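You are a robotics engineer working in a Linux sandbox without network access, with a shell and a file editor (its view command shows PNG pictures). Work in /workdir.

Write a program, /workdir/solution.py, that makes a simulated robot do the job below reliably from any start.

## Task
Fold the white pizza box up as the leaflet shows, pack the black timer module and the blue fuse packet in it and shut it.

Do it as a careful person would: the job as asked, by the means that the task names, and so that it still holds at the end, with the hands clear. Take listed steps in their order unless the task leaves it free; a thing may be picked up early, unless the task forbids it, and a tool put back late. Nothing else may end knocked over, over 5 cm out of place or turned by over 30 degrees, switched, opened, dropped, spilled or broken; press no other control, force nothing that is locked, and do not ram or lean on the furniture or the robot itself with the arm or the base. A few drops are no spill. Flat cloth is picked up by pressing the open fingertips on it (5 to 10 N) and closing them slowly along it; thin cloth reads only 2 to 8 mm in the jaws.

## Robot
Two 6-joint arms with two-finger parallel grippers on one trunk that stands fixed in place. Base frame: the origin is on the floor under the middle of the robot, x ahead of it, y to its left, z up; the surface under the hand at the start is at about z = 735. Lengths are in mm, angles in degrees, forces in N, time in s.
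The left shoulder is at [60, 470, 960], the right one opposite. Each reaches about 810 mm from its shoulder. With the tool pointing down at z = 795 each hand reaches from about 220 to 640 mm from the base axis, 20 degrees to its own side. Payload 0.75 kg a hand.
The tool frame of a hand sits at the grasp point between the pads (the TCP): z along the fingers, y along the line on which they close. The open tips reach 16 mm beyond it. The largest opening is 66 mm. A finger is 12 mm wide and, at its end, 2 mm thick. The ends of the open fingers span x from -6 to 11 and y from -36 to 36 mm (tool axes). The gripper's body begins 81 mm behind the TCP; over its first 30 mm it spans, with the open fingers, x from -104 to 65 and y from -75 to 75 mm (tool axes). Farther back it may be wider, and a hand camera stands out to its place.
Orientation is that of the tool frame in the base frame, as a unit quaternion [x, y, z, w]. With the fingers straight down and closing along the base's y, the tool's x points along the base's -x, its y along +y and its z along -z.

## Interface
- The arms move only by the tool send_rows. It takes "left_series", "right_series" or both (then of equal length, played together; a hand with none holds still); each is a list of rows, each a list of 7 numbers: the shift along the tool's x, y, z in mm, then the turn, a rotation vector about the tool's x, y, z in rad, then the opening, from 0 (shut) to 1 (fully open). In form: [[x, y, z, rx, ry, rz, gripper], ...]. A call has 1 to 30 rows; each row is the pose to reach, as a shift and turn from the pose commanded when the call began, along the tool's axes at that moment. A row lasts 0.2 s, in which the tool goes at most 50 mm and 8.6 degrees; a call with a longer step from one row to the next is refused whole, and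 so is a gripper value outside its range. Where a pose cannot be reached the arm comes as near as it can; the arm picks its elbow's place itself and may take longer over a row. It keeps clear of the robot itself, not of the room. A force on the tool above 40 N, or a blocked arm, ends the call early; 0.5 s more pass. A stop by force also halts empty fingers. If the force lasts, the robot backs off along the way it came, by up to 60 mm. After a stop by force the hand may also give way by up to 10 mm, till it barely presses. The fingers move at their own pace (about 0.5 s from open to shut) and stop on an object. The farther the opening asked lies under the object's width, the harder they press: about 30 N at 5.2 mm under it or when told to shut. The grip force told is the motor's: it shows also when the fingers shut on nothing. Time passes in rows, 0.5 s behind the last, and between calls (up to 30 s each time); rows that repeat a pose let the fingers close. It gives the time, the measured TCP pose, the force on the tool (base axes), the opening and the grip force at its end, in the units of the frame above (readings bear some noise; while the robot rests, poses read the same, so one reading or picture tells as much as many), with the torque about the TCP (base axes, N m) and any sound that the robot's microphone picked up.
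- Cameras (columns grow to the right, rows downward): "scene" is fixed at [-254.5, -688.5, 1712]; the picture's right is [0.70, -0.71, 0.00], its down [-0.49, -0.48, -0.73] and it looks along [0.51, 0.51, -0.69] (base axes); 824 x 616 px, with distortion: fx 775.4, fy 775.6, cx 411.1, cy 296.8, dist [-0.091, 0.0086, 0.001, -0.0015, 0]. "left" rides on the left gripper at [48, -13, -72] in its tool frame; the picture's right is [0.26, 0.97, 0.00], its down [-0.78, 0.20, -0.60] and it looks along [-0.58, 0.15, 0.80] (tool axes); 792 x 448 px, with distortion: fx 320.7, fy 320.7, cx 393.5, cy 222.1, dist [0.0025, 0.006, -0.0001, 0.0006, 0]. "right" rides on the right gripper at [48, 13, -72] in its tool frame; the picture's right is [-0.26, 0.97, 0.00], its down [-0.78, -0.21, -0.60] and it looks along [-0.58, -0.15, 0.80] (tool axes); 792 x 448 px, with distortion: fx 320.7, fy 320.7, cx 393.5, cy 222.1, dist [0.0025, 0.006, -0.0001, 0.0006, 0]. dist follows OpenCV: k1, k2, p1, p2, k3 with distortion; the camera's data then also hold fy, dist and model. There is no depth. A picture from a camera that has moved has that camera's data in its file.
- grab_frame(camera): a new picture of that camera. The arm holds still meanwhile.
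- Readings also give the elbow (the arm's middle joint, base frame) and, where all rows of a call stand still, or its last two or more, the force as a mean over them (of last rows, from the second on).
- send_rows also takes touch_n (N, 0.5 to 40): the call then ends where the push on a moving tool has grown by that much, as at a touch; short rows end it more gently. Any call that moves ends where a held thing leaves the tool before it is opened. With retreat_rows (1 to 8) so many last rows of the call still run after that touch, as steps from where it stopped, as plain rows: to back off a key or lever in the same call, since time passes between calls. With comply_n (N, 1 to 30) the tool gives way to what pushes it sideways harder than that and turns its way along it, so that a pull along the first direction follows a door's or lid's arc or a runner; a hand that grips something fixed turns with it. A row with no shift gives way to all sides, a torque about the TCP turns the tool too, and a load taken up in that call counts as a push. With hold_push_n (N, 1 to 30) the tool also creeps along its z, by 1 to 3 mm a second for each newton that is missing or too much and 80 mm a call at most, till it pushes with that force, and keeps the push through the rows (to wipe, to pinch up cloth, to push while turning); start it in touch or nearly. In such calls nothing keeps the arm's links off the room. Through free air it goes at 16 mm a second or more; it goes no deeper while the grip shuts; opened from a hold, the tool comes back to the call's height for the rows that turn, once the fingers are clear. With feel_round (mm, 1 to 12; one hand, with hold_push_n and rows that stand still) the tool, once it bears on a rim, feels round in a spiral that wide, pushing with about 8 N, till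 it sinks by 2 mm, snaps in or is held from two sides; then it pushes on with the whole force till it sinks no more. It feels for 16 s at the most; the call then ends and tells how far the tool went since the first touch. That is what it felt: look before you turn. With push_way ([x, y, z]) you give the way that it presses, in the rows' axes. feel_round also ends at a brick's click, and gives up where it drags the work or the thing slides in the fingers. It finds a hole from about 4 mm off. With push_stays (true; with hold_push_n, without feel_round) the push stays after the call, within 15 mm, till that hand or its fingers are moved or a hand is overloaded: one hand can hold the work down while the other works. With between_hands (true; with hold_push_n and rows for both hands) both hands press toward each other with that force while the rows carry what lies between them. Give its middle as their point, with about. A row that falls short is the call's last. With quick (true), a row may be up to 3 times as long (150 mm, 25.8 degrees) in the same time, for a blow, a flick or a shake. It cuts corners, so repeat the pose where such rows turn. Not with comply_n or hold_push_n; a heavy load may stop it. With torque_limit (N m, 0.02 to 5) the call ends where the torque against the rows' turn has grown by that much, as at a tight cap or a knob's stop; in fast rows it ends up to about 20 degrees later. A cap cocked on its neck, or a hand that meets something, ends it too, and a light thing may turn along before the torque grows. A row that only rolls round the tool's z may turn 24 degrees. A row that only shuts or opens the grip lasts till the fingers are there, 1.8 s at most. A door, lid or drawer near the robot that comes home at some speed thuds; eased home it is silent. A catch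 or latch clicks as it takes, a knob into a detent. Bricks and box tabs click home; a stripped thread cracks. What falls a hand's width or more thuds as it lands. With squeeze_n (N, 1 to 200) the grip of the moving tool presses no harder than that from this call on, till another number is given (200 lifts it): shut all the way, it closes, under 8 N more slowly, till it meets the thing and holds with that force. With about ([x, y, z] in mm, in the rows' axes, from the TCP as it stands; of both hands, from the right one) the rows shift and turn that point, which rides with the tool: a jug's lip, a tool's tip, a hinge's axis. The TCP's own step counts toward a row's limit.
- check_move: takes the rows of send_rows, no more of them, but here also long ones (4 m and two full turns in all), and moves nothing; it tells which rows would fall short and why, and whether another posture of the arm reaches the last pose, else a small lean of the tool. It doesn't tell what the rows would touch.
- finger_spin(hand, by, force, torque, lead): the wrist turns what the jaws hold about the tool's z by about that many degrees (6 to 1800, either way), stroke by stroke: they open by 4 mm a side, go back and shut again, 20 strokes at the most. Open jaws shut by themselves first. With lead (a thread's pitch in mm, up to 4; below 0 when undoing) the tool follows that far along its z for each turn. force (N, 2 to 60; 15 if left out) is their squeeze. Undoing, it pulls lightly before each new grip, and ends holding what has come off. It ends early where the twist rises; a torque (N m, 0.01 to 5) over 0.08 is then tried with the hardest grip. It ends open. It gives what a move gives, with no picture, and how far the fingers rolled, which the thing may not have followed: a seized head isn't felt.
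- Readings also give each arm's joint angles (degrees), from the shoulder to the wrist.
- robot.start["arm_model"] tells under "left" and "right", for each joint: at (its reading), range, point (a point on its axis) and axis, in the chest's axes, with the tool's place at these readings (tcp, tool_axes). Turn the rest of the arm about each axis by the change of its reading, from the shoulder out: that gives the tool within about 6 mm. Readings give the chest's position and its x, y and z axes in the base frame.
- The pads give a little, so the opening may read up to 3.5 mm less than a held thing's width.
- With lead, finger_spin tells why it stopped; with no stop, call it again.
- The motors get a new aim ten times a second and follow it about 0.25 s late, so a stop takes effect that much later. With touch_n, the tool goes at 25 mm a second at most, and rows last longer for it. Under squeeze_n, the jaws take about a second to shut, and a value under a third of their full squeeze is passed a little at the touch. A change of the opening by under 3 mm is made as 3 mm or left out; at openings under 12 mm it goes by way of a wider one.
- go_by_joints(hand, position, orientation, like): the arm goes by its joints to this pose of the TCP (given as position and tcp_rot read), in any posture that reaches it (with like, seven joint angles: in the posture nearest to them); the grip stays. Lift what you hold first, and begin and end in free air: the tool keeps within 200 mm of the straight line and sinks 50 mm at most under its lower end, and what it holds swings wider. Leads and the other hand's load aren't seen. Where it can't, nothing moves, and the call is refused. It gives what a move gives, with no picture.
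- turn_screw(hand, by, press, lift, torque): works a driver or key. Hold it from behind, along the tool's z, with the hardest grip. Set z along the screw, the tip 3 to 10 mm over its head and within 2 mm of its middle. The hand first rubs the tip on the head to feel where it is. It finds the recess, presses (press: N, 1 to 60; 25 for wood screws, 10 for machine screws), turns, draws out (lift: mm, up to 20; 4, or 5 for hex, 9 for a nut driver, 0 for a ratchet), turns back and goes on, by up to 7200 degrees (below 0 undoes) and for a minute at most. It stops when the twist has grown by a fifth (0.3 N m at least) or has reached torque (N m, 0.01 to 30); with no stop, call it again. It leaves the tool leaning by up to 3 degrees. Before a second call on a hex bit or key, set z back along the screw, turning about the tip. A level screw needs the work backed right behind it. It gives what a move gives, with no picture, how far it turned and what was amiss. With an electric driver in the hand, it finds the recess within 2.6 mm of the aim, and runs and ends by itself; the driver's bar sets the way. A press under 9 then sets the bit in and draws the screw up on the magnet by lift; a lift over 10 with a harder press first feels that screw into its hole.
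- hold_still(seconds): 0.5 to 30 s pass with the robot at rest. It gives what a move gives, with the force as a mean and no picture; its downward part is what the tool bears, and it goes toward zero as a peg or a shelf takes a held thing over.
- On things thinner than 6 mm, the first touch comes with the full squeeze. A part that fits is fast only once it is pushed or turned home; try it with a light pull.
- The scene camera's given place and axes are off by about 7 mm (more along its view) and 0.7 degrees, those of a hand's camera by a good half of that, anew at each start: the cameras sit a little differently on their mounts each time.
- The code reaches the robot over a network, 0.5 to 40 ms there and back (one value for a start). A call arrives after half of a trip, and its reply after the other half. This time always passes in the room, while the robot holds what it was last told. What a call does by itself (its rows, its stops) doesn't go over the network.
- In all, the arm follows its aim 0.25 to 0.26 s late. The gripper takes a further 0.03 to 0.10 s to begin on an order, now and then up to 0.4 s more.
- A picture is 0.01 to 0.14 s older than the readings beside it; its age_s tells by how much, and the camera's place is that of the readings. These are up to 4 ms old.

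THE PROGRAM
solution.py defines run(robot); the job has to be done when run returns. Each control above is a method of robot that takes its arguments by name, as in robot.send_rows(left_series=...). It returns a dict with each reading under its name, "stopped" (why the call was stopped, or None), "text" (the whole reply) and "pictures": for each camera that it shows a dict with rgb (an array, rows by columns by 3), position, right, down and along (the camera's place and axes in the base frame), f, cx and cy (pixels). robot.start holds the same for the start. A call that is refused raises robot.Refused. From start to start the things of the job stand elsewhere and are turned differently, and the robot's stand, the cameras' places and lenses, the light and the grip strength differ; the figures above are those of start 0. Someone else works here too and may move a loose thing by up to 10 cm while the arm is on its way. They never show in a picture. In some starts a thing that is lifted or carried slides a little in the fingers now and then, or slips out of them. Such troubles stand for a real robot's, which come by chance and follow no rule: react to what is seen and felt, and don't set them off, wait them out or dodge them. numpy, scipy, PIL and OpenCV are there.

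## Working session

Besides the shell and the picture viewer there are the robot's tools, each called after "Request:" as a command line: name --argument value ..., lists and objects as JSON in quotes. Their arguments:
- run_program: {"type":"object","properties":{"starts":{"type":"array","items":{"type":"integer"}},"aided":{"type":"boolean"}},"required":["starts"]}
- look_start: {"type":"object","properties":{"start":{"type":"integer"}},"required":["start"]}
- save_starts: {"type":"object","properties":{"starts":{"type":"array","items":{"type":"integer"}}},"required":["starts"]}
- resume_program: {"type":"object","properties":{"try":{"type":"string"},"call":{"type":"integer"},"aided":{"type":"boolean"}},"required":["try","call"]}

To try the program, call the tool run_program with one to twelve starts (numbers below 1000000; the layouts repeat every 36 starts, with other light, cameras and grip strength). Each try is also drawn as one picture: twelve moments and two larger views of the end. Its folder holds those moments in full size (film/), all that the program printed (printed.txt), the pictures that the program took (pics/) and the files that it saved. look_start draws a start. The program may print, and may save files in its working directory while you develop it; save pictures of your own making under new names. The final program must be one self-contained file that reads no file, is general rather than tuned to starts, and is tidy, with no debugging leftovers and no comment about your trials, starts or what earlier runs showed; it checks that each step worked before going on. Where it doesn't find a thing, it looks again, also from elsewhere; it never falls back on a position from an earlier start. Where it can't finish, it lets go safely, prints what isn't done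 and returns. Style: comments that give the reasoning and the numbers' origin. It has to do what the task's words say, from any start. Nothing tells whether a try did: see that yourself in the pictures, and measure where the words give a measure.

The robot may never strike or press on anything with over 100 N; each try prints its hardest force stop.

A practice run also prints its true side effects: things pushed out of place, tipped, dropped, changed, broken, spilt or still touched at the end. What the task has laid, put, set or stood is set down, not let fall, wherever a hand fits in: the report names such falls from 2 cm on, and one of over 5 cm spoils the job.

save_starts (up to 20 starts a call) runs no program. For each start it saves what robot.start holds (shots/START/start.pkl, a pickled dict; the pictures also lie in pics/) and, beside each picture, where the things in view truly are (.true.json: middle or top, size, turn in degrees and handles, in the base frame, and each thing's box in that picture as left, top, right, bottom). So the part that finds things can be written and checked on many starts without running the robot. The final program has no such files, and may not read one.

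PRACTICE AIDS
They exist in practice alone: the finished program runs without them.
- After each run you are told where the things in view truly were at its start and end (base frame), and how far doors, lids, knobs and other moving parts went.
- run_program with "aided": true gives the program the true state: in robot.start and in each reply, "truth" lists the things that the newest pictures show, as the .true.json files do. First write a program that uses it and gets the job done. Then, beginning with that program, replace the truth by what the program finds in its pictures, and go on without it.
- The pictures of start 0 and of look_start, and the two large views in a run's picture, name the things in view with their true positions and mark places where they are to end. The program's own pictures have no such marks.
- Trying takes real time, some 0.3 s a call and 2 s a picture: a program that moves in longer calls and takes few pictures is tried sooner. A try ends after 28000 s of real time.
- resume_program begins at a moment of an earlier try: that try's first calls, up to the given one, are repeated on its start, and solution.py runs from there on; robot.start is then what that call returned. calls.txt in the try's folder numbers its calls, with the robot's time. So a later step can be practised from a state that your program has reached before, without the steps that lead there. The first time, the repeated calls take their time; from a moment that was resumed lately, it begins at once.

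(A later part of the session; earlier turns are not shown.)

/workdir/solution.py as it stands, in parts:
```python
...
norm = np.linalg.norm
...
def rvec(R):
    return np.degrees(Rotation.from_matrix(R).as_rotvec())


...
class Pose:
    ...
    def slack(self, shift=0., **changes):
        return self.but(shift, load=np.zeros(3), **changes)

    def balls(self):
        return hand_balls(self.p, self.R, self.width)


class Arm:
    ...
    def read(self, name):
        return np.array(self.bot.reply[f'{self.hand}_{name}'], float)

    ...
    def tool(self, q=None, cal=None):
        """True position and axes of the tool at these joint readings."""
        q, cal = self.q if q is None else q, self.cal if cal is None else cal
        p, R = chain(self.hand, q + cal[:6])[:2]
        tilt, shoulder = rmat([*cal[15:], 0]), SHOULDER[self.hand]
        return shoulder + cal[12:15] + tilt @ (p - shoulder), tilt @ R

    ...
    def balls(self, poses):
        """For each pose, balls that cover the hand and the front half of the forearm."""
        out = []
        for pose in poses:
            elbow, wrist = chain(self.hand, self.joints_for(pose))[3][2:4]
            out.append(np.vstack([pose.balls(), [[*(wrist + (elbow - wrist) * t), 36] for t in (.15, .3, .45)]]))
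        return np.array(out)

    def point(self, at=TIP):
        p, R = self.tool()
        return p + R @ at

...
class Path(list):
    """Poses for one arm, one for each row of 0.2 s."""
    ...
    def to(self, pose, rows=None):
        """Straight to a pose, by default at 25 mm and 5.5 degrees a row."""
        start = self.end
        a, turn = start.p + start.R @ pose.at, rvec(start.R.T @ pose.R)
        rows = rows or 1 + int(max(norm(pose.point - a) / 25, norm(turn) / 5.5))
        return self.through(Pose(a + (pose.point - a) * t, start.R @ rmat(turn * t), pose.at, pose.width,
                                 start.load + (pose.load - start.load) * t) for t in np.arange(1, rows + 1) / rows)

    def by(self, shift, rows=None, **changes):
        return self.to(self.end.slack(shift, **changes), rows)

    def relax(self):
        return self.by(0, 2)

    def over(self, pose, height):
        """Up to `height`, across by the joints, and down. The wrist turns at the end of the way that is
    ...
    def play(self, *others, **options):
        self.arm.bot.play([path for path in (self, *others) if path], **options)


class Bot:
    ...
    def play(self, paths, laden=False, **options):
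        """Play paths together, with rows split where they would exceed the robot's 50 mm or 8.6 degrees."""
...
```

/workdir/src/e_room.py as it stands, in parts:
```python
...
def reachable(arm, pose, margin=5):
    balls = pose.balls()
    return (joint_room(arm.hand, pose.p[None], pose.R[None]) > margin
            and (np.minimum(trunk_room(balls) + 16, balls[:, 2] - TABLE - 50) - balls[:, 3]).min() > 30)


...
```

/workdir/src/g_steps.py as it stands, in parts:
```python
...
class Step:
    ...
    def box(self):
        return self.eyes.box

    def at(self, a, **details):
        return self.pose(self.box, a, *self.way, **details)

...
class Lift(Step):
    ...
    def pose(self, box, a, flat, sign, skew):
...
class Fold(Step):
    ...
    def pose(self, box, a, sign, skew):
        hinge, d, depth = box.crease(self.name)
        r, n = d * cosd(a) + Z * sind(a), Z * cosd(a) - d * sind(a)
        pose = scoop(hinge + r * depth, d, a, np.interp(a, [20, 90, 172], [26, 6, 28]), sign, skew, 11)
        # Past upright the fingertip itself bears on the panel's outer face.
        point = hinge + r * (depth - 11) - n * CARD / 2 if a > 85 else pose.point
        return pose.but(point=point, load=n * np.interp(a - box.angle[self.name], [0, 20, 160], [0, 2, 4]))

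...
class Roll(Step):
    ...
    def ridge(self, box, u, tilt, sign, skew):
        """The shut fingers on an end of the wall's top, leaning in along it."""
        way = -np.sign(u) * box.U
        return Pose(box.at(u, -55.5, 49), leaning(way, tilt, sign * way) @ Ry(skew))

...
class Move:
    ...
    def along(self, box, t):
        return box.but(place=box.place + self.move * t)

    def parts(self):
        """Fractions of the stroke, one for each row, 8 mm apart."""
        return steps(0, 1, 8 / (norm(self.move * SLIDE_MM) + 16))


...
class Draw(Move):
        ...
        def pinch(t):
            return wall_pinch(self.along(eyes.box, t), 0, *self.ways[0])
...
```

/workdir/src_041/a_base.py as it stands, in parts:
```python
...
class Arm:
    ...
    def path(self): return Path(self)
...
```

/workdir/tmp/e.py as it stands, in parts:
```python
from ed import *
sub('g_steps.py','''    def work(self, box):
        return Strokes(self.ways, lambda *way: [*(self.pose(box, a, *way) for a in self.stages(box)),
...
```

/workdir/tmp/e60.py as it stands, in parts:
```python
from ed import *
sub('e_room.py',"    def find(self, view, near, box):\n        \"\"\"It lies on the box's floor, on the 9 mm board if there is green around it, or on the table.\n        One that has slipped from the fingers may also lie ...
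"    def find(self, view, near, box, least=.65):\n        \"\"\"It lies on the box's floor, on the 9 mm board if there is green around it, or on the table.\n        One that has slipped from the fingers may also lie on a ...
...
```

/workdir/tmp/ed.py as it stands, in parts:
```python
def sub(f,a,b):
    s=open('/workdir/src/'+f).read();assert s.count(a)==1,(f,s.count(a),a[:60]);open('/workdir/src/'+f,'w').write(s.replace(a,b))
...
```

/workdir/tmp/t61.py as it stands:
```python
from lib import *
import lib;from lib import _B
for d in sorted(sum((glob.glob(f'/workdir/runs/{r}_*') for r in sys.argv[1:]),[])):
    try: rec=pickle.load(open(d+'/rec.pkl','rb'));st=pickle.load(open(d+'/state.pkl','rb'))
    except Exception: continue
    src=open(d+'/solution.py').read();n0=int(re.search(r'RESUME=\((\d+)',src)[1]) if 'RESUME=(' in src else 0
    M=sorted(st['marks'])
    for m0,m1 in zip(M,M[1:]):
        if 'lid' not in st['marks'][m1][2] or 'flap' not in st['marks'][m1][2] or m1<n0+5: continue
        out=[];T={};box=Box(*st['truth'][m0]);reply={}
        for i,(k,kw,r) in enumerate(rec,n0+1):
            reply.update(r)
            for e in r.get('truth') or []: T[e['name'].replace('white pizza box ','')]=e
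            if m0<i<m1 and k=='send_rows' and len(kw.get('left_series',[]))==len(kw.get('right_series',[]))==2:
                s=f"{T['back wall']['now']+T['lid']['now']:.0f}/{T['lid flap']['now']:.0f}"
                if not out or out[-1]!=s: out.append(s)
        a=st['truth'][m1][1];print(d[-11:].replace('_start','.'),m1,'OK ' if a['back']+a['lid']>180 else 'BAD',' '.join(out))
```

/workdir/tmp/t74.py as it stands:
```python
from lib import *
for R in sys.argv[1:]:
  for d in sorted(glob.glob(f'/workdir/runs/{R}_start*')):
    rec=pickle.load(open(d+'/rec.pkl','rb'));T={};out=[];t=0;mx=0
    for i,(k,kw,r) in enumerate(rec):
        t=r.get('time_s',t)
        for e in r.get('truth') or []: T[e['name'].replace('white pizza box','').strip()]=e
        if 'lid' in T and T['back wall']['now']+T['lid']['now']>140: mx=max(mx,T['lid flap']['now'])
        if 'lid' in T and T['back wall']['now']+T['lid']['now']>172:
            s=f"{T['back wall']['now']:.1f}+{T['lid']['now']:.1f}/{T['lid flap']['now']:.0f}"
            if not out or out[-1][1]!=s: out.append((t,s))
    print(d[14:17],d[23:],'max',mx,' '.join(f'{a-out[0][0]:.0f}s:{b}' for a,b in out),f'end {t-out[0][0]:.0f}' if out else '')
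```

```bash
cd /workdir && cat runs/057_start70/log.txt | head -50; ./py tmp/t61.py 057; ./py tmp/t74.py 057; ./py tmp/t20.py 057_start70 553 566 x
```

```text
  look 557 fr=89 to=86 in=92 ba=46 fl=53 si-=89 fe-=90 be-=90 wi-=99 fe+=90 wi+=96 |[404.6 -40.6  29.5] off [-0.8  0.2  0.2] to-3 in+4 275/304 0.2s 
STEP pack timer module 13 ['right', (0, -15), []]
    find 562 timer module False 0.57 None None
    find 564 timer module True 0.83 [369.8 -47.4 738. ] -150
  look 565 fr=89 to=86 in=92 ba=46 fl=53 si-=89 fe-=90 be-=90 wi-=99 fe+=90 be+=90 wi+=96 |[404.6 -40.6  29.5] off [-1.1  0.3  0.2] to-3 in+4 275/310 0.2s 
STEP pack fuse packet 3 ['right', (0, -28), []]
    find 570 fuse packet False 0.39 None None
    find 572 fuse packet True 0.9 [433.3 -13.2 738. ] -152
  look 573 fr=89 to=86 in=92 ba=46 fl=53 si-=89 fe-=90 be-=90 wi-=99 fe+=90 be+=90 wi+=96 |[404.6 -40.6  29.5] off [-0.5  0.5  0.2] to-4 in+4 275/310 0.2s 
-- stage 7 done, robot 1338 s, real 1288 s
STEP shut lid 7 ['left', (1, 15), [(1, -15)]]
    glance 578 right 47/59 [-1.2 -0.9 -0.1] off [-1.9 -0.5  0. ] to-4 in+4
    glance 580 left 1/1 [-0.1  0.1  0. ] off [-1.8 -0.5  0.1] to-4 in+4
    steer 1.1 [0.  0.4] [-0.2 -0. ]
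    steer 0.9 [0.  0.7] [-0.4 -0. ]
    steer 0.7 [-0.   0.9] [-0.2  0.1]
    steer 0.6 [0.1 0.7] [-0.   0.1]
    steer 1.7 [-0.2  1.4] [0.3 1.5]
    steer 1.0 [-0.4  1.6] [0.3 1.2]
    steer 2.4 [1.  0.4] [-2.3  0.1]
    steer 1.9 [1.5 0.2] [-2.5  0.7]
    steer 1.8 [ 2.  -0.2] [-2.3  0.3]
    steer 1.5 [ 2.4 -0.3] [-2.  -0.2]
  look 604 fr=89 to=86 in=92 ba=87 li=95 fl=84 si-=90 fe-=90 be-=89 wi-=98 si+=90 fe+=90 be+=90 wi+=94 |[404.1 -39.8  28.9] off [-0.  -0.1  0. ] to-3 in+4 215/289 23.5s 
-- stage 8 done, robot 1398 s, real 1401 s
  look 608 fr=89 to=86 in=92 ba=87 li=95 fl=84 si-=90 fe-=90 be-=89 wi-=98 si+=90 fe+=90 be+=90 wi+=94 |[404.1 -39.8  28.9] off [-0. -0.  0.] to-3 in+4 268/332 0.2s 
-- all done
057.70 604 OK  153/43 153/48 155/59 157/68 157/70 156/86 155/102 155/111 155/110 156/109 160/107 164/104 168/98
057 70 max 110.9 0s:89.6+93.7/86 10s:89.1+94.3/86 14s:87.3+95.3/84 end 56Traceback (most recent call last):
  File "/workdir/tmp/t20.py", line 7, in <module>
    m=max(k for k in st['marks'] if k<=a);box=Box(*st['truth'][m])
                                                   ~~~~~~~~~~~^^^
KeyError: 552
```

```bash
cd /workdir && rm -rf src_057 && cp -r src src_057 && cat src/[a-y]_*.py > solution.py && python3 tmp/lint.py solution.py; python3 -c "import ast;ast.parse(open('solution.py').read())" && wc solution.py && awk '{ if (length($0)>140) print FILENAME": "FNR": "length($0) }' solution.py; grep -n "open(\|truth\|pickle" solution.py; df -h /workdir | tail -1; du -sh runs
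```

```text
unused local b gaps 168
unused local elbow balls 226
unused local wrist balls 226
unused local p0 rows 281
unused local R0 rows 281
unused local p play 435
unused local R play 435
unused local width play 435
unused local i panel_points 518
unused local place lookouts 1096
unused local axes lookouts 1096
unused local part genexpr 1242
unused local last gaps_to 1250
unused local u __init__ 1498
unused local v __init__ 1498
unused local s __init__ 1498
unused local flat work 1509
unused local square reach 1811
unused globals {'j', '_', 'run'}
stored never read set()
read never defined {'extend', 'append'}
longest line 153
  2199  14808 112692 solution.py
solution.py: 1120: 144
solution.py: 1731: 147
solution.py: 2078: 153
/dev/vda        252G  7.7G   74G  10% /
6.1G	runs
```

```bash
cd /workdir && for n in 1120 1731 2078; do sed -n "$((n-1)),$((n+1))p" solution.py; echo; done
```

```text
            # The hand stays on the robot's side of the blank's far edge, where nothing can stand.
            if reachable(arm, pose, 10) and pose.balls()[:, 0].max() < self.box.at(0, 50)[0] + 90 and pose.point[2] > target[2] + distance * .7:
                poses.append(pose)

        back, side = -ridge.R[:, 2], self.box.U * np.sign(self.helps[1][0])
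        Path(helper).relax().by(Z * 70).over(ridge.slack(side * 20 + V * 90 + Z * 40), 80).to(ridge.slack(back * 30)).to(ridge.slack(Z * 6)).play()
        helper.settle()

        finally:
            eyes.box = self.along(eyes.box, min(self.parts(), key=lambda t: norm(pinch(t).p - arm.tool()[0]) + norm(rvec(pinch(t).R.T @ arm.tool()[1]))))
        Path(arm).by(0, 3, width=28).by(-45 * arm.goal.R[:, 2]).play(squeeze_n=200)
```

```bash
cd /workdir/tmp && python3 - <<'E'
from ed import *
sub('e_room.py',"""            if reachable(arm, pose, 10) and pose.balls()[:, 0].max() < self.box.at(0, 50)[0] + 90 and pose.point[2] > target[2] + distance * .7:
""","""            near = pose.balls()[:, 0].max() < self.box.at(0, 50)[0] + 90
            if near and reachable(arm, pose, 10) and pose.point[2] > target[2] + distance * .7:
""")
sub('g_steps.py',"""        Path(helper).relax().by(Z * 70).over(ridge.slack(side * 20 + V * 90 + Z * 40), 80).to(ridge.slack(back * 30)).to(ridge.slack(Z * 6)).play()
""","""        path = Path(helper).relax().by(Z * 70).over(ridge.slack(side * 20 + V * 90 + Z * 40), 80)
        path.to(ridge.slack(back * 30)).to(ridge.slack(Z * 6)).play()
""")
sub('g_steps.py',"""            eyes.box = self.along(eyes.box, min(self.parts(), key=lambda t: norm(pinch(t).p - arm.tool()[0]) + norm(rvec(pinch(t).R.T @ arm.tool()[1]))))
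""","""            p, R = arm.tool()    # the box has come as far as the hand has
            eyes.box = self.along(eyes.box, min(self.parts(), key=lambda t: norm(pinch(t).p - p) + norm(rvec(pinch(t).R.T @ R))))
""")
E
cd /workdir && cat src/[a-y]_*.py > solution.py && python3 -c "import ast;ast.parse(open('solution.py').read())" && rm -rf src_058 && cp -r src src_058 && cp solution.py final_058.py
```

```text
(no output)
```

Request:
run_program --starts '[100,103,106,109,112,115,118,121,124,127,130,133]'

```text
start 100: the program ran to its end; ended at 1376 s after 616 calls; force stops 0; side effects: none; picture: runs/058_start100/film.png
truly, at the start (base frame, mm): white pizza box middle [387.0, 120.0, 736.0], turned 168.0 degrees; black timer module middle [369.0, -216.0, 752.0], turned 6.0 degrees; white pizza box inside top [387.0, 118.0, 738.0], turned 168.0 degrees; blue fuse packet middle [378.0, -296.0, 752.0], turned 6.0 degrees; white pizza box right side middle [277.0, 143.0, 736.0], turned to 0.0 degrees (shut 90.0, open 0.0); white pizza box right back ear middle [260.0, 62.0, 736.0], turned to 0.0 degrees (shut 90.0, open 0.0); white pizza box back wall middle [370.0, 38.0, 736.0], turned to -0.0 degrees (shut 90.0, open 0.0); white pizza box right front ear middle [295.0, 227.0, 736.0], turned to -0.0 degrees (shut 90.0, open 0.0); white pizza box front wall middle [405.0, 201.0, 736.0], turned to -0.0 degrees (shut 90.0, open 0.0); white pizza box wall top middle [410.0, 226.0, 736.0], turned to -0.0 degrees (shut 90.0, open 0.0); white pizza box lid flap middle [339.0, -110.0, 736.0], turned to 0.0 degrees (shut 90.0, open 0.0); white pizza box inner wall middle [415.0, 249.0, 736.0], turned to 0.0 degrees (shut 90.0, open 0.0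); white pizza box right lid wing middle [253.0, -19.0, 736.0], turned to 0.0 degrees (shut 90.0, open 0.0); white pizza box lid middle [354.0, -38.0, 736.0], turned to -0.0 degrees (shut 90.0, open 0.0); white pizza box left side middle [498.0, 96.0, 736.0], turned to 0.0 degrees (shut 90.0, open 0.0); small goods board middle [374.0, -261.0, 739.0], turned 6.0 degrees
truly, at the end (base frame, mm): white pizza box middle [398.0, -37.0, 736.0], turned 31.0 degrees; white pizza box inside top [397.0, -36.0, 738.0], turned 31.0 degrees; white pizza box wall top middle [428.0, -87.0, 780.0], turned to 81.9 degrees (shut 90.0, open 0.0); white pizza box left front ear middle [373.0, -120.0, 758.0], turned to 89.5 degrees (shut 90.0, open 0.0); white pizza box left lid wing middle [322.0, -76.0, 761.0], turned to 96.1 degrees (shut 90.0, open 0.0); white pizza box left side middle [320.0, -84.0, 758.0], turned to 90.0 degrees (shut 90.0, open 0.0); white pizza box lid middle [395.0, -31.0, 777.0], turned to 95.4 degrees (shut 90.0, open 0.0); white pizza box inner wall middle [426.0, -84.0, 759.0], turned to 97.0 degrees (shut 90.0, open 0.0); white pizza box front wall middle [430.0, -90.0, 758.0], turned to 89.4 degrees (shut 90.0, open 0.0); white pizza box lid flap middle [424.0, -80.0, 757.0], turned to 84.1 degrees (shut 90.0, open 0.0); white pizza box left back ear middle [311.0, -21.0, 758.0], turned to 89.5 degrees (shut 90.0, open 0.0); white pizza box back wall middle [366.0, 17.0, 758.0], turned to 87.3 degrees (shut 90.0, open 0.0); white pizza box right front ear middle [484.0, -54.0, 758.0], turned to 89.5 degrees (shut 90.0, open 0.0); small goods board middle [374.0, -261.0, 739.0], turned 6.0 degrees; white pizza box right lid wing middle [468.0, 10.0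, 761.0], turned to 100.3 degrees (shut 90.0, open 0.0); white pizza box right side middle [477.0, 10.0, 758.0], turned to 89.7 degrees (shut 90.0, open 0.0)
truly, parts that move: white pizza box right side turns from 90 (shut) to 0 (open) degrees: 0 at the start, 0 to 138.3 on the way, 89.7 at the end; white pizza box right back ear turns from 90 (shut) to 0 (open) degrees: 0 at the start, -9 to 152.3 on the way, 89.3 at the end; white pizza box back wall turns from 90 (shut) to 0 (open) degrees: -0 at the start, -2.3 to 90.6 on the way, 87.3 at the end; white pizza box right front ear turns from 90 (shut) to 0 (open) degrees: -0 at the start, -9 to 145.8 on the way, 89.5 at the end; white pizza box front wall turns from 90 (shut) to 0 (open) degrees: -0 at the start, -1.9 to 92.1 on the way, 89.4 at the end; white pizza box wall top turns from 90 (shut) to 0 (open) degrees: -0 at the start, -0 to 82.1 on the way, 81.9 at the end; white pizza box lid flap turns from 90 (shut) to 0 (open) degrees: 0 at the start, 0 to 112.4 on the way, 84.1 at the end; white pizza box inner wall turns from 90 (shut) to 0 (open) degrees: 0 at the start, 0 to 119.5 on the way, 97 at the end
Next: lift side+
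Next: lift side-
Next: fold side+
Next: fold side-
Next: ear front ear-
Next: ear front ear+
Next: ear back ear+
Next: ear back ear-
Next: tip front
Next: roll front
Next: tip flap
Next: fold flap
Next: tip wing+
Next: tip wing-
Next: fold wing-
Next: fold wing+
Next: raise back
Next: pack timer module
Next: pack fuse packet
Next: shut lid
The box is folded, packed and shut.

start 103: the program ran to its end; ended at 1560 s after 709 calls; force stops 0; side effects: none; picture: runs/058_start103/film.png
truly, at the start (base frame, mm): white pizza box middle [384.0, 119.0, 736.0], turned -26.0 degrees; black timer module middle [339.0, -286.0, 752.0], turned -175.0 degrees; white pizza box inside top [385.0, 121.0, 738.0], turned -26.0 degrees; blue fuse packet middle [333.0, -206.0, 752.0], turned -175.0 degrees; small goods board middle [335.0, -241.0, 739.0], turned -175.0 degrees; white pizza box inner wall middle [326.0, 0.0, 736.0], turned to 0.0 degrees (shut 90.0, open 0.0); white pizza box wall top middle [337.0, 22.0, 736.0], turned to -0.0 degrees (shut 90.0, open 0.0); white pizza box left front ear middle [245.0, 92.0, 736.0], turned to -0.0 degrees (shut 90.0, open 0.0); white pizza box right front ear middle [448.0, -7.0, 736.0], turned to -0.0 degrees (shut 90.0, open 0.0); white pizza box left side middle [282.0, 169.0, 736.0], turned to 0.0 degrees (shut 90.0, open 0.0); white pizza box front wall middle [348.0, 45.0, 736.0], turned to -0.0 degrees (shut 90.0, open 0.0); white pizza box left back ear middle [319.0, 243.0, 736.0], turned to 0.0 degrees (shut 90.0, open 0.0); white pizza box back wall middle [421.0, 194.0, 736.0], turned to -0.0 degrees (shut 90.0, open 0.0); white pizza box right side middle [486.0, 70.0, 736.0], turned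 to 0.0 degrees (shut 90.0, open 0.0); white pizza box left lid wing middle [364.0, 312.0, 736.0], turned to 0.0 degrees (shut 90.0, open 0.0); white pizza box lid middle [455.0, 264.0, 736.0], turned to -0.0 degrees (shut 90.0, open 0.0)
truly, at the end (base frame, mm): white pizza box inside top [386.0, -37.0, 738.0], turned 1.0 degrees; white pizza box wall top middle [386.0, -97.0, 780.0], turned to 79.6 degrees (shut 90.0, open 0.0); white pizza box inner wall middle [386.0, -93.0, 760.0], turned to 99.3 degrees (shut 90.0, open 0.0); white pizza box front wall middle [386.0, -100.0, 758.0], turned to 89.4 degrees (shut 90.0, open 0.0); white pizza box lid middle [386.0, -31.0, 776.0], turned to 96.0 degrees (shut 90.0, open 0.0); white pizza box lid flap middle [386.0, -88.0, 756.0], turned to 83.5 degrees (shut 90.0, open 0.0); white pizza box left lid wing middle [300.0, -34.0, 760.0], turned to 94.2 degrees (shut 90.0, open 0.0); white pizza box left side middle [294.0, -39.0, 758.0], turned to 89.8 degrees (shut 90.0, open 0.0); white pizza box right lid wing middle [471.0, -32.0, 760.0], turned to 97.6 degrees (shut 90.0, open 0.0); white pizza box right side middle [477.0, -37.0, 758.0], turned to 89.8 degrees (shut 90.0, open 0.0); small goods board middle [335.0, -241.0, 739.0], turned -175.0 degrees; white pizza box back wall middle [385.0, 24.0, 758.0], turned to 87.3 degrees (shut 90.0, open 0.0); yellow towel middle [559.0, -387.0, 759.0], its own corners [[577.0, -303.0, 738.0], [633.0, -393.0, 740.0], [591.0, -537.0, 748.0], [582.0, -322.0, 775.0]], 24% lying open; box leaflet middle [711.0, 106.0, 868.0], turned -89.0 degrees
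truly, parts that move: white pizza box inner wall turns from 90 (shut) to 0 (open) degrees: 0 at the start, 0 to 122.9 on the way, 99.3 at the end; white pizza box wall top turns from 90 (shut) to 0 (open) degrees: -0 at the start, -0.1 to 80.9 on the way, 79.6 at the end; white pizza box left front ear turns from 90 (shut) to 0 (open) degrees: -0 at the start, -12.3 to 145.6 on the way, 89.5 at the end; white pizza box right front ear turns from 90 (shut) to 0 (open) degrees: -0 at the start, -10.9 to 144.3 on the way, 89.5 at the end; white pizza box left side turns from 90 (shut) to 0 (open) degrees: 0 at the start, 0 to 139.9 on the way, 89.8 at the end; white pizza box front wall turns from 90 (shut) to 0 (open) degrees: -0 at the start, -0.7 to 91.4 on the way, 89.4 at the end; white pizza box left back ear turns from 90 (shut) to 0 (open) degrees: 0 at the start, -12.3 to 153 on the way, 89.5 at the end; white pizza box back wall turns from 90 (shut) to 0 (open) degrees: -0 at the start, -3 to 90.6 on the way, 87.3 at the end
Next: lift side-
Next: lift side-
Next: lift side+
Next: fold side-
Next: fold side+
Next: ear front ear+
Next: ear front ear-
Next: ear back ear-
Next: ear back ear+
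Next: tip front
That went wrong: stopped in row 10 (left hand): the held thing left the tool; the commanded pose is now the measured one
Next: tip front
Next: tip front
Next: roll front
That went wrong: row 5 (row 5: the arm would meet the robot's body; short by 9.0 mm and 1.0 degrees)
Next: roll front
Next: tip flap
That went wrong: stopped in row 8 (right hand): the held thing left the tool; the commanded pose is now the measured one
Next: tip flap
Next: fold flap
Next: tip wing-
Next: tip wing+
Next: fold wing+
Next: fold wing-
Next: ear back ear-
Next: raise back
Next: pack timer module
Next: pack fuse packet
Next: shut lid
The box is folded, packed and shut.

start 106: the program ran to its end; ended at 1348 s after 569 calls; force stops 0; side effects: none; picture: runs/058_start106/film.png
truly, at the start (base frame, mm): white pizza box middle [447.0, 37.0, 736.0], turned -2.0 degrees; black timer module middle [436.0, -314.0, 752.0], turned -176.0 degrees; white pizza box inside top [447.0, 39.0, 738.0], turned -2.0 degrees; blue fuse packet middle [431.0, -235.0, 752.0], turned -176.0 degrees; white pizza box left back ear middle [337.0, 124.0, 736.0], turned to 0.0 degrees (shut 90.0, open 0.0); white pizza box left side middle [334.0, 41.0, 736.0], turned to 0.0 degrees (shut 90.0, open 0.0); white pizza box back wall middle [450.0, 120.0, 736.0], turned to -0.0 degrees (shut 90.0, open 0.0); white pizza box left lid wing middle [350.0, 205.0, 736.0], turned to 0.0 degrees (shut 90.0, open 0.0); white pizza box left front ear middle [331.0, -44.0, 736.0], turned to -0.0 degrees (shut 90.0, open 0.0); white pizza box lid middle [453.0, 198.0, 736.0], turned to -0.0 degrees (shut 90.0, open 0.0); white pizza box front wall middle [444.0, -46.0, 736.0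], turned to -0.0 degrees (shut 90.0, open 0.0); white pizza box wall top middle [443.0, -71.0, 736.0], turned to -0.0 degrees (shut 90.0, open 0.0); small goods board middle [433.0, -270.0, 739.0], turned -176.0 degrees; white pizza box inner wall middle [442.0, -95.0, 736.0], turned to 0.0 degrees (shut 90.0, open 0.0); white pizza box lid flap middle [455.0, 272.0, 736.0], turned to 0.0 degrees (shut 90.0, open 0.0); white pizza box right back ear middle [563.0, 116.0, 736.0], turned to 0.0 degrees (shut 90.0, open 0.0)
truly, at the end (base frame, mm): white pizza box inside top [402.0, -59.0, 738.0], turned -20.0 degrees; white pizza box wall top middle [382.0, -116.0, 780.0], turned to 86.1 degrees (shut 90.0, open 0.0); white pizza box lid middle [404.0, -54.0, 776.0], turned to 96.0 degrees (shut 90.0, open 0.0); white pizza box inner wall middle [383.0, -112.0, 759.0], turned to 93.0 degrees (shut 90.0, open 0.0); white pizza box front wall middle [380.0, -119.0, 758.0], turned to 89.3 degrees (shut 90.0, open 0.0); white pizza box lid flap middle [384.0, -108.0, 756.0], turned to 83.5 degrees (shut 90.0, open 0.0); white pizza box left lid wing middle [324.0, -27.0, 760.0], turned to 98.2 degrees (shut 90.0, open 0.0); white pizza box left side middle [316.0, -29.0, 758.0], turned to 89.7 degrees (shut 90.0, open 0.0); white pizza box right lid wing middle [484.0, -86.0, 760.0], turned to 93.1 degrees (shut 90.0, open 0.0); white pizza box right side middle [488.0, -93.0, 758.0], turned to 89.7 degrees (shut 90.0, open 0.0); white pizza box back wall middle [423.0, -2.0, 758.0], turned to 87.4 degrees (shut 90.0, open 0.0); white pizza box left back ear middle [359.0, 17.0, 758.0], turned to 89.6 degrees (shut 90.0, open 0.0); small goods board middle [433.0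, -270.0, 739.0], turned -176.0 degrees
truly, parts that move: white pizza box left back ear turns from 90 (shut) to 0 (open) degrees: 0 at the start, -6.9 to 151.8 on the way, 89.6 at the end; white pizza box left side turns from 90 (shut) to 0 (open) degrees: 0 at the start, 0 to 137.4 on the way, 89.7 at the end; white pizza box back wall turns from 90 (shut) to 0 (open) degrees: -0 at the start, -3.2 to 90.6 on the way, 87.4 at the end; white pizza box left lid wing turns from 90 (shut) to 0 (open) degrees: 0 at the start, 0 to 166.6 on the way, 98.2 at the end; white pizza box left front ear turns from 90 (shut) to 0 (open) degrees: -0 at the start, -6.9 to 145.2 on the way, 89.5 at the end; white pizza box lid turns from 90 (shut) to 0 (open) degrees: -0 at the start, -0.2 to 96 on the way, 96 at the end; white pizza box front wall turns from 90 (shut) to 0 (open) degrees: -0 at the start, -0.1 to 91.6 on the way, 89.3 at the end; white pizza box wall top turns from 90 (shut) to 0 (open) degrees: -0 at the start, -0.1 to 86.2 on the way, 86.1 at the end
Next: lift side-
Next: lift side+
Next: fold side-
Next: fold side+
Next: ear front ear+
Next: ear front ear-
Next: ear back ear-
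Next: ear back ear+
Next: tip front
Next: roll front
Next: tip flap
Next: fold flap
Next: tip wing-
Next: tip wing+
Next: fold wing+
Next: fold wing-
Next: raise back
Next: pack timer module
Next: pack fuse packet
Next: shut lid
The box is folded, packed and shut.

start 109: the program ran to its end; ended at 1212 s after 536 calls; force stops 0; side effects: none; picture: runs/058_start109/film.png
truly, at the start (base frame, mm): white pizza box middle [453.0, 61.0, 736.0], turned -22.0 degrees; black timer module middle [431.0, -232.0, 752.0], turned -93.0 degrees; white pizza box inside top [453.0, 62.0, 738.0], turned -22.0 degrees; blue fuse packet middle [351.0, -227.0, 752.0], turned -93.0 degrees; white pizza box left side middle [347.0, 102.0, 736.0], turned to 0.0 degrees (shut 90.0, open 0.0); white pizza box left front ear middle [316.0, 23.0, 736.0], turned to -0.0 degrees (shut 90.0, open 0.0); white pizza box left back ear middle [378.0, 179.0, 736.0], turned to 0.0 degrees (shut 90.0, open 0.0); small goods board middle [386.0, -229.0, 739.0], turned -93.0 degrees; white pizza box front wall middle [422.0, -17.0, 736.0], turned to -0.0 degrees (shut 90.0, open 0.0); white pizza box wall top middle [413.0, -40.0, 736.0], turned to -0.0 degrees (shut 90.0, open 0.0); white pizza box inner wall middle [404.0, -63.0, 736.0], turned to 0.0 degrees (shut 90.0, open 0.0); white pizza box back wall middle [483.0, 138.0, 736.0], turned to -0.0 degrees (shut 90.0, open 0.0); white pizza box left lid wing middle [417.0, 251.0, 736.0], turned to 0.0 degrees (shut 90.0, open 0.0); white pizza box lid middle [512.0, 211.0, 736.0], turned to -0.0 degrees (shut 90.0, open 0.0); white pizza box right side middle [558.0, 19.0, 736.0], turned to 0.0 degrees (shut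 90.0, open 0.0); white pizza box right front ear middle [526.0, -60.0, 736.0], turned to -0.0 degrees (shut 90.0, open 0.0)
truly, at the end (base frame, mm): white pizza box inside top [362.0, -37.0, 738.0], turned -1.0 degrees; white pizza box wall top middle [361.0, -97.0, 780.0], turned to 83.3 degrees (shut 90.0, open 0.0); white pizza box front wall middle [361.0, -100.0, 758.0], turned to 89.3 degrees (shut 90.0, open 0.0); white pizza box inner wall middle [361.0, -93.0, 759.0], turned to 95.7 degrees (shut 90.0, open 0.0); white pizza box lid middle [362.0, -31.0, 776.0], turned to 96.0 degrees (shut 90.0, open 0.0); white pizza box lid flap middle [361.0, -89.0, 756.0], turned to 83.5 degrees (shut 90.0, open 0.0); white pizza box left lid wing middle [277.0, -32.0, 760.0], turned to 98.5 degrees (shut 90.0, open 0.0); white pizza box left side middle [270.0, -37.0, 758.0], turned to 89.8 degrees (shut 90.0, open 0.0); white pizza box right lid wing middle [449.0, -34.0, 760.0], turned to 91.6 degrees (shut 90.0, open 0.0); white pizza box right side middle [453.0, -40.0, 758.0], turned to 90.7 degrees (shut 90.0, open 0.0); small goods board middle [386.0, -229.0, 739.0], turned -93.0 degrees; white pizza box back wall middle [363.0, 24.0, 758.0], turned to 87.3 degrees (shut 90.0, open 0.0); yellow towel middle [609.0, -437.0, 759.0], its own corners [[627.0, -353.0, 738.0], [683.0, -443.0, 740.0], [641.0, -587.0, 748.0], [632.0, -372.0, 775.0]], 24% lying open
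truly, parts that move: white pizza box left side turns from 90 (shut) to 0 (open) degrees: 0 at the start, 0 to 142.9 on the way, 89.8 at the end; white pizza box left front ear turns from 90 (shut) to 0 (open) degrees: -0 at the start, -19.3 to 146.4 on the way, 89.5 at the end; white pizza box left back ear turns from 90 (shut) to 0 (open) degrees: 0 at the start, -19.3 to 152.3 on the way, 89.5 at the end; white pizza box front wall turns from 90 (shut) to 0 (open) degrees: -0 at the start, -0.1 to 91.9 on the way, 89.3 at the end; white pizza box wall top turns from 90 (shut) to 0 (open) degrees: -0 at the start, -0 to 83.4 on the way, 83.3 at the end; white pizza box inner wall turns from 90 (shut) to 0 (open) degrees: 0 at the start, 0 to 113.1 on the way, 95.7 at the end; white pizza box back wall turns from 90 (shut) to 0 (open) degrees: -0 at the start, -2 to 90.6 on the way, 87.3 at the end; white pizza box left lid wing turns from 90 (shut) to 0 (open) degrees: 0 at the start, 0 to 167.2 on the way, 98.5 at the end
Next: lift side-
Next: lift side+
Next: fold side-
Next: fold side+
Next: ear front ear+
Next: ear front ear-
Next: ear back ear-
Next: ear back ear+
Next: tip front
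Next: roll front
Next: tip flap
Next: fold flap
Next: tip wing-
Next: tip wing+
Next: fold wing+
Next: fold wing-
Next: raise back
Next: pack timer module
Next: pack fuse packet
Next: shut lid
The box is folded, packed and shut.

start 112: the program ran to its end; ended at 1164 s after 507 calls; force stops 0; side effects: none; picture: runs/058_start112/film.png
truly, at the start (base frame, mm): white pizza box middle [447.0, 57.0, 736.0], turned 179.0 degrees; black timer module middle [353.0, -288.0, 752.0], turned 92.0 degrees; white pizza box inside top [447.0, 55.0, 738.0], turned 179.0 degrees; blue fuse packet middle [433.0, -285.0, 752.0], turned 92.0 degrees; small goods board middle [398.0, -286.0, 739.0], turned 92.0 degrees; white pizza box lid flap middle [444.0, -178.0, 736.0], turned to 0.0 degrees (shut 90.0, open 0.0); white pizza box right side middle [334.0, 58.0, 736.0], turned to 0.0 degrees (shut 90.0, open 0.0); white pizza box right back ear middle [333.0, -24.0, 736.0], turned to 0.0 degrees (shut 90.0, open 0.0); white pizza box right front ear middle [336.0, 144.0, 736.0], turned to -0.0 degrees (shut 90.0, open 0.0); white pizza box right lid wing middle [342.0, -105.0, 736.0], turned to 0.0 degrees (shut 90.0, open 0.0); white pizza box back wall middle [446.0, -27.0, 736.0], turned to -0.0 degrees (shut 90.0, open 0.0); white pizza box lid middle [445.0, -105.0, 736.0], turned to -0.0 degrees (shut 90.0, open 0.0); white pizza box front wall middle [449.0, 140.0, 736.0], turned to -0.0 degrees (shut 90.0, open 0.0); white pizza box wall top middle [449.0, 165.0, 736.0], turned to -0.0 degrees (shut 90.0, open 0.0); white pizza box inner wall middle [449.0, 189.0, 736.0], turned to 0.0 degrees (shut 90.0, open 0.0); white pizza box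 left lid wing middle [547.0, -109.0, 736.0], turned to 0.0 degrees (shut 90.0, open 0.0)
truly, at the end (base frame, mm): white pizza box middle [334.0, -80.0, 736.0], turned 9.0 degrees; white pizza box inside top [334.0, -78.0, 738.0], turned 9.0 degrees; white pizza box left lid wing middle [249.0, -88.0, 761.0], turned to 95.5 degrees (shut 90.0, open 0.0); white pizza box left side middle [244.0, -94.0, 758.0], turned to 90.5 degrees (shut 90.0, open 0.0); white pizza box wall top middle [343.0, -138.0, 780.0], turned to 80.4 degrees (shut 90.0, open 0.0); white pizza box lid middle [333.0, -73.0, 777.0], turned to 95.6 degrees (shut 90.0, open 0.0); white pizza box inner wall middle [343.0, -134.0, 760.0], turned to 98.5 degrees (shut 90.0, open 0.0); white pizza box front wall middle [344.0, -141.0, 758.0], turned to 89.4 degrees (shut 90.0, open 0.0); white pizza box lid flap middle [342.0, -129.0, 757.0], turned to 84.0 degrees (shut 90.0, open 0.0); white pizza box back wall middle [325.0, -18.0, 758.0], turned to 87.3 degrees (shut 90.0, open 0.0); white pizza box right side middle [425.0, -66.0, 758.0], turned to 90.1 degrees (shut 90.0, open 0.0); small goods board middle [398.0, -286.0, 739.0], turned 92.0 degrees
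truly, parts that move: white pizza box lid flap turns from 90 (shut) to 0 (open) degrees: 0 at the start, 0 to 107.5 on the way, 84 at the end; white pizza box right side turns from 90 (shut) to 0 (open) degrees: 0 at the start, 0 to 139.6 on the way, 90.1 at the end; white pizza box right back ear turns from 90 (shut) to 0 (open) degrees: 0 at the start, -11.6 to 152.6 on the way, 89.4 at the end; white pizza box right front ear turns from 90 (shut) to 0 (open) degrees: -0 at the start, -11.6 to 145.9 on the way, 89.6 at the end; white pizza box right lid wing turns from 90 (shut) to 0 (open) degrees: 0 at the start, 0 to 163.3 on the way, 96.3 at the end; white pizza box back wall turns from 90 (shut) to 0 (open) degrees: -0 at the start, -1.3 to 90.6 on the way, 87.3 at the end; white pizza box lid turns from 90 (shut) to 0 (open) degrees: -0 at the start, -0.3 to 95.6 on the way, 95.6 at the end; white pizza box front wall turns from 90 (shut) to 0 (open) degrees: -0 at the start, -0.3 to 91.8 on the way, 89.4 at the end
Next: lift side+
Next: lift side-
Next: fold side+
Next: fold side-
Next: ear front ear-
Next: ear front ear+
Next: ear back ear+
Next: ear back ear-
Next: tip front
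Next: roll front
Next: tip flap
Next: fold flap
Next: tip wing+
Next: tip wing-
Next: fold wing-
Next: fold wing+
Next: raise back
Next: pack timer module
Next: pack fuse packet
Next: shut lid
The box is folded, packed and shut.

start 115: the program ran to its end; ended at 1354 s after 550 calls; force stops 0; side effects: none; picture: runs/058_start115/film.png
truly, at the start (base frame, mm): white pizza box middle [406.0, 50.0, 736.0], turned 15.0 degrees; black timer module middle [494.0, -220.0, 752.0], turned -84.0 degrees; white pizza box inside top [405.0, 52.0, 738.0], turned 15.0 degrees; blue fuse packet middle [414.0, -229.0, 752.0], turned -84.0 degrees; white pizza box back wall middle [384.0, 131.0, 736.0], turned to -0.0 degrees (shut 90.0, open 0.0); white pizza box left back ear middle [275.0, 101.0, 736.0], turned to 0.0 degrees (shut 90.0, open 0.0); white pizza box lid middle [365.0, 206.0, 736.0], turned to -0.0 degrees (shut 90.0, open 0.0); white pizza box left lid wing middle [265.0, 182.0, 736.0], turned to 0.0 degrees (shut 90.0, open 0.0); white pizza box left side middle [296.0, 21.0, 736.0], turned to 0.0 degrees (shut 90.0, open 0.0); white pizza box lid flap middle [346.0, 277.0, 736.0], turned to 0.0 degrees (shut 90.0, open 0.0); white pizza box right back ear middle [494.0, 159.0, 736.0], turned to 0.0 degrees (shut 90.0, open 0.0); white pizza box front wall middle [427.0, -30.0, 736.0], turned to -0.0 degrees (shut 90.0, open 0.0); white pizza box left front ear middle [318.0, -61.0, 736.0], turned to -0.0 degrees (shut 90.0, open 0.0); white pizza box right lid wing middle [463.0, 235.0, 736.0], turned to 0.0 degrees (shut 90.0, open 0.0); white pizza box right side middle [515.0, 79.0, 736.0], turned to 0.0 degrees (shut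 90.0, open 0.0); small goods board middle [449.0, -225.0, 739.0], turned -84.0 degrees
truly, at the end (base frame, mm): white pizza box inside top [366.0, -15.0, 738.0], turned 0.0 degrees; white pizza box wall top middle [366.0, -75.0, 780.0], turned to 88.9 degrees (shut 90.0, open 0.0); white pizza box back wall middle [366.0, 46.0, 758.0], turned to 87.3 degrees (shut 90.0, open 0.0); white pizza box front wall middle [366.0, -79.0, 758.0], turned to 89.3 degrees (shut 90.0, open 0.0); white pizza box inner wall middle [366.0, -72.0, 759.0], turned to 90.1 degrees (shut 90.0, open 0.0); white pizza box lid middle [366.0, -10.0, 776.0], turned to 96.0 degrees (shut 90.0, open 0.0); white pizza box lid flap middle [366.0, -67.0, 756.0], turned to 83.5 degrees (shut 90.0, open 0.0); white pizza box left lid wing middle [281.0, -11.0, 760.0], turned to 97.1 degrees (shut 90.0, open 0.0); white pizza box left side middle [275.0, -16.0, 758.0], turned to 91.1 degrees (shut 90.0, open 0.0); white pizza box right lid wing middle [451.0, -12.0, 760.0], turned to 97.9 degrees (shut 90.0, open 0.0); white pizza box right side middle [458.0, -17.0, 758.0], turned to 89.7 degrees (shut 90.0, open 0.0); small goods board middle [449.0, -225.0, 739.0], turned -84.0 degrees; box leaflet middle [755.0, 100.0, 868.0], turned -97.0 degrees
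truly, parts that move: white pizza box back wall turns from 90 (shut) to 0 (open) degrees: -0 at the start, -2.3 to 90.6 on the way, 87.3 at the end; white pizza box left back ear turns from 90 (shut) to 0 (open) degrees: 0 at the start, -14.9 to 151.8 on the way, 89.4 at the end; white pizza box lid turns from 90 (shut) to 0 (open) degrees: -0 at the start, -0.3 to 96 on the way, 96 at the end; white pizza box left lid wing turns from 90 (shut) to 0 (open) degrees: 0 at the start, -0.1 to 164.6 on the way, 97.1 at the end; white pizza box left side turns from 90 (shut) to 0 (open) degrees: 0 at the start, 0 to 141.4 on the way, 91.1 at the end; white pizza box lid flap turns from 90 (shut) to 0 (open) degrees: 0 at the start, -0.1 to 98.9 on the way, 83.5 at the end; white pizza box right back ear turns from 90 (shut) to 0 (open) degrees: 0 at the start, -13.2 to 148.7 on the way, 89.3 at the end; white pizza box front wall turns from 90 (shut) to 0 (open) degrees: -0 at the start, -1.2 to 91.3 on the way, 89.3 at the end
Next: lift side-
Next: lift side+
Next: fold side-
Next: fold side+
Next: ear front ear+
Next: ear front ear-
Next: ear back ear-
Next: ear back ear+
Next: tip front
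Next: roll front
Next: tip flap
Next: fold flap
Next: tip wing-
Next: tip wing+
Next: fold wing+
Next: fold wing-
Next: raise back
Next: pack timer module
Next: pack fuse packet
Next: shut lid
The box is folded, packed and shut.

start 118: the program ran to its end; ended at 1313 s after 579 calls; force stops 0; side effects: none; picture: runs/058_start118/film.png
truly, at the start (base frame, mm): white pizza box middle [377.0, 115.0, 736.0], turned -13.0 degrees; black timer module middle [384.0, -226.0, 752.0], turned -32.0 degrees; white pizza box inside top [377.0, 116.0, 738.0], turned -13.0 degrees; blue fuse packet middle [342.0, -294.0, 752.0], turned -32.0 degrees; white pizza box back wall middle [396.0, 196.0, 736.0], turned to -0.0 degrees (shut 90.0, open 0.0); white pizza box right side middle [487.0, 89.0, 736.0], turned to 0.0 degrees (shut 90.0, open 0.0); white pizza box front wall middle [358.0, 33.0, 736.0], turned to -0.0 degrees (shut 90.0, open 0.0); white pizza box right back ear middle [505.0, 170.0, 736.0], turned to 0.0 degrees (shut 90.0, open 0.0); small goods board middle [360.0, -264.0, 739.0], turned -32.0 degrees; white pizza box left side middle [267.0, 140.0, 736.0], turned to 0.0 degrees (shut 90.0, open 0.0); white pizza box lid middle [413.0, 272.0, 736.0], turned to -0.0 degrees (shut 90.0, open 0.0); white pizza box wall top middle [352.0, 9.0, 736.0], turned to -0.0 degrees (shut 90.0, open 0.0); white pizza box left back ear middle [285.0, 220.0, 736.0], turned to 0.0 degrees (shut 90.0, open 0.0); white pizza box right front ear middle [468.0, 6.0, 736.0], turned to -0.0 degrees (shut 90.0, open 0.0); white pizza box inner wall middle [347.0, -15.0, 736.0], turned to 0.0 degrees (shut 90.0, open 0.0); white pizza box right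 lid wing middle [514.0, 251.0, 736.0], turned to 0.0 degrees (shut 90.0, open 0.0)
truly, at the end (base frame, mm): white pizza box middle [331.0, -58.0, 736.0], turned -11.0 degrees; white pizza box inside top [331.0, -56.0, 738.0], turned -11.0 degrees; white pizza box wall top middle [320.0, -115.0, 780.0], turned to 81.9 degrees (shut 90.0, open 0.0); white pizza box left front ear middle [256.0, -103.0, 758.0], turned to 89.5 degrees (shut 90.0, open 0.0); white pizza box lid middle [332.0, -51.0, 776.0], turned to 95.8 degrees (shut 90.0, open 0.0); white pizza box inner wall middle [320.0, -111.0, 759.0], turned to 97.1 degrees (shut 90.0, open 0.0); white pizza box front wall middle [319.0, -118.0, 758.0], turned to 89.4 degrees (shut 90.0, open 0.0); white pizza box lid flap middle [321.0, -107.0, 756.0], turned to 83.7 degrees (shut 90.0, open 0.0); white pizza box left lid wing middle [248.0, -36.0, 761.0], turned to 97.1 degrees (shut 90.0, open 0.0); white pizza box left side middle [241.0, -40.0, 758.0], turned to 89.7 degrees (shut 90.0, open 0.0); white pizza box left back ear middle [276.0, 12.0, 758.0], turned to 90.0 degrees (shut 90.0, open 0.0); white pizza box back wall middle [343.0, 4.0, 758.0], turned to 87.4 degrees (shut 90.0, open 0.0); white pizza box right side middle [421.0, -75.0, 758.0], turned to 90.1 degrees (shut 90.0, open 0.0); small goods board middle [360.0, -264.0, 739.0], turned -32.0 degrees
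truly, parts that move: white pizza box back wall turns from 90 (shut) to 0 (open) degrees: -0 at the start, -1.2 to 90.6 on the way, 87.4 at the end; white pizza box right side turns from 90 (shut) to 0 (open) degrees: 0 at the start, 0 to 138.3 on the way, 90.1 at the end; white pizza box front wall turns from 90 (shut) to 0 (open) degrees: -0 at the start, -0.4 to 91.9 on the way, 89.4 at the end; white pizza box right back ear turns from 90 (shut) to 0 (open) degrees: 0 at the start, -8.5 to 152.7 on the way, 89.9 at the end; white pizza box left side turns from 90 (shut) to 0 (open) degrees: 0 at the start, 0 to 142.1 on the way, 89.7 at the end; white pizza box lid turns from 90 (shut) to 0 (open) degrees: -0 at the start, -0.2 to 95.8 on the way, 95.8 at the end; white pizza box wall top turns from 90 (shut) to 0 (open) degrees: -0 at the start, -0 to 82 on the way, 81.9 at the end; white pizza box left back ear turns from 90 (shut) to 0 (open) degrees: 0 at the start, -17.1 to 152.8 on the way, 90 at the end
Next: lift side-
Next: lift side-
Next: lift side+
Next: fold side-
Next: fold side+
Next: ear front ear+
Next: ear front ear-
Next: ear back ear-
Next: ear back ear+
Next: tip front
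Next: roll front
Next: tip flap
Next: fold flap
Next: tip wing-
Next: tip wing+
Next: fold wing+
Next: fold wing-
Next: raise back
Next: pack timer module
Next: pack fuse packet
Next: shut lid
The box is folded, packed and shut.

start 121: the program ran to its end; ended at 1253 s after 540 calls; force stops 0; side effects: none; picture: runs/058_start121/film.png
truly, at the start (base frame, mm): white pizza box middle [461.0, 6.0, 736.0], turned 14.0 degrees; black timer module middle [300.0, -239.0, 752.0], turned 64.0 degrees; white pizza box inside top [461.0, 8.0, 738.0], turned 14.0 degrees; blue fuse packet middle [372.0, -274.0, 752.0], turned 64.0 degrees; white pizza box left back ear middle [331.0, 58.0, 736.0], turned to 0.0 degrees (shut 90.0, open 0.0); white pizza box left lid wing middle [321.0, 140.0, 736.0], turned to 0.0 degrees (shut 90.0, open 0.0); white pizza box left side middle [351.0, -22.0, 736.0], turned to 0.0 degrees (shut 90.0, open 0.0); white pizza box back wall middle [441.0, 87.0, 736.0], turned to -0.0 degrees (shut 90.0, open 0.0); white pizza box lid middle [421.0, 163.0, 736.0], turned to -0.0 degrees (shut 90.0, open 0.0); small goods board middle [340.0, -259.0, 739.0], turned 64.0 degrees; white pizza box left front ear middle [373.0, -104.0, 736.0], turned to -0.0 degrees (shut 90.0, open 0.0); white pizza box lid flap middle [403.0, 234.0, 736.0], turned to 0.0 degrees (shut 90.0, open 0.0); white pizza box front wall middle [482.0, -74.0, 736.0], turned to -0.0 degrees (shut 90.0, open 0.0); white pizza box right back ear middle [550.0, 114.0, 736.0], turned to 0.0 degrees (shut 90.0, open 0.0); white pizza box right lid wing middle [520.0, 190.0, 736.0], turned to 0.0 degrees (shut 90.0, open 0.0); white pizza box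 wall top middle [488.0, -98.0, 736.0], turned to -0.0 degrees (shut 90.0, open 0.0)
truly, at the end (base frame, mm): white pizza box middle [371.0, -46.0, 736.0], turned -1.0 degrees; white pizza box inside top [371.0, -44.0, 738.0], turned -1.0 degrees; white pizza box wall top middle [370.0, -105.0, 780.0], turned to 84.9 degrees (shut 90.0, open 0.0); white pizza box front wall middle [370.0, -108.0, 758.0], turned to 89.3 degrees (shut 90.0, open 0.0); white pizza box inner wall middle [370.0, -101.0, 759.0], turned to 94.1 degrees (shut 90.0, open 0.0); white pizza box lid middle [371.0, -39.0, 776.0], turned to 95.8 degrees (shut 90.0, open 0.0); white pizza box lid flap middle [370.0, -96.0, 756.0], turned to 83.7 degrees (shut 90.0, open 0.0); white pizza box left lid wing middle [286.0, -40.0, 761.0], turned to 97.1 degrees (shut 90.0, open 0.0); white pizza box left side middle [279.0, -45.0, 758.0], turned to 89.7 degrees (shut 90.0, open 0.0); white pizza box right lid wing middle [457.0, -42.0, 761.0], turned to 93.2 degrees (shut 90.0, open 0.0); white pizza box right side middle [462.0, -48.0, 758.0], turned to 90.7 degrees (shut 90.0, open 0.0); white pizza box back wall middle [372.0, 16.0, 758.0], turned to 87.3 degrees (shut 90.0, open 0.0); small goods board middle [340.0, -259.0, 739.0], turned 64.0 degrees; yellow towel middle [559.0, -387.0, 759.0], its own corners [[577.0, -303.0, 738.0], [633.0, -393.0, 740.0], [591.0, -537.0, 748.0], [582.0, -322.0, 775.0]], 24% lying open; box leaflet middle [737.0, 101.0, 868.0], turned -85.0 degrees
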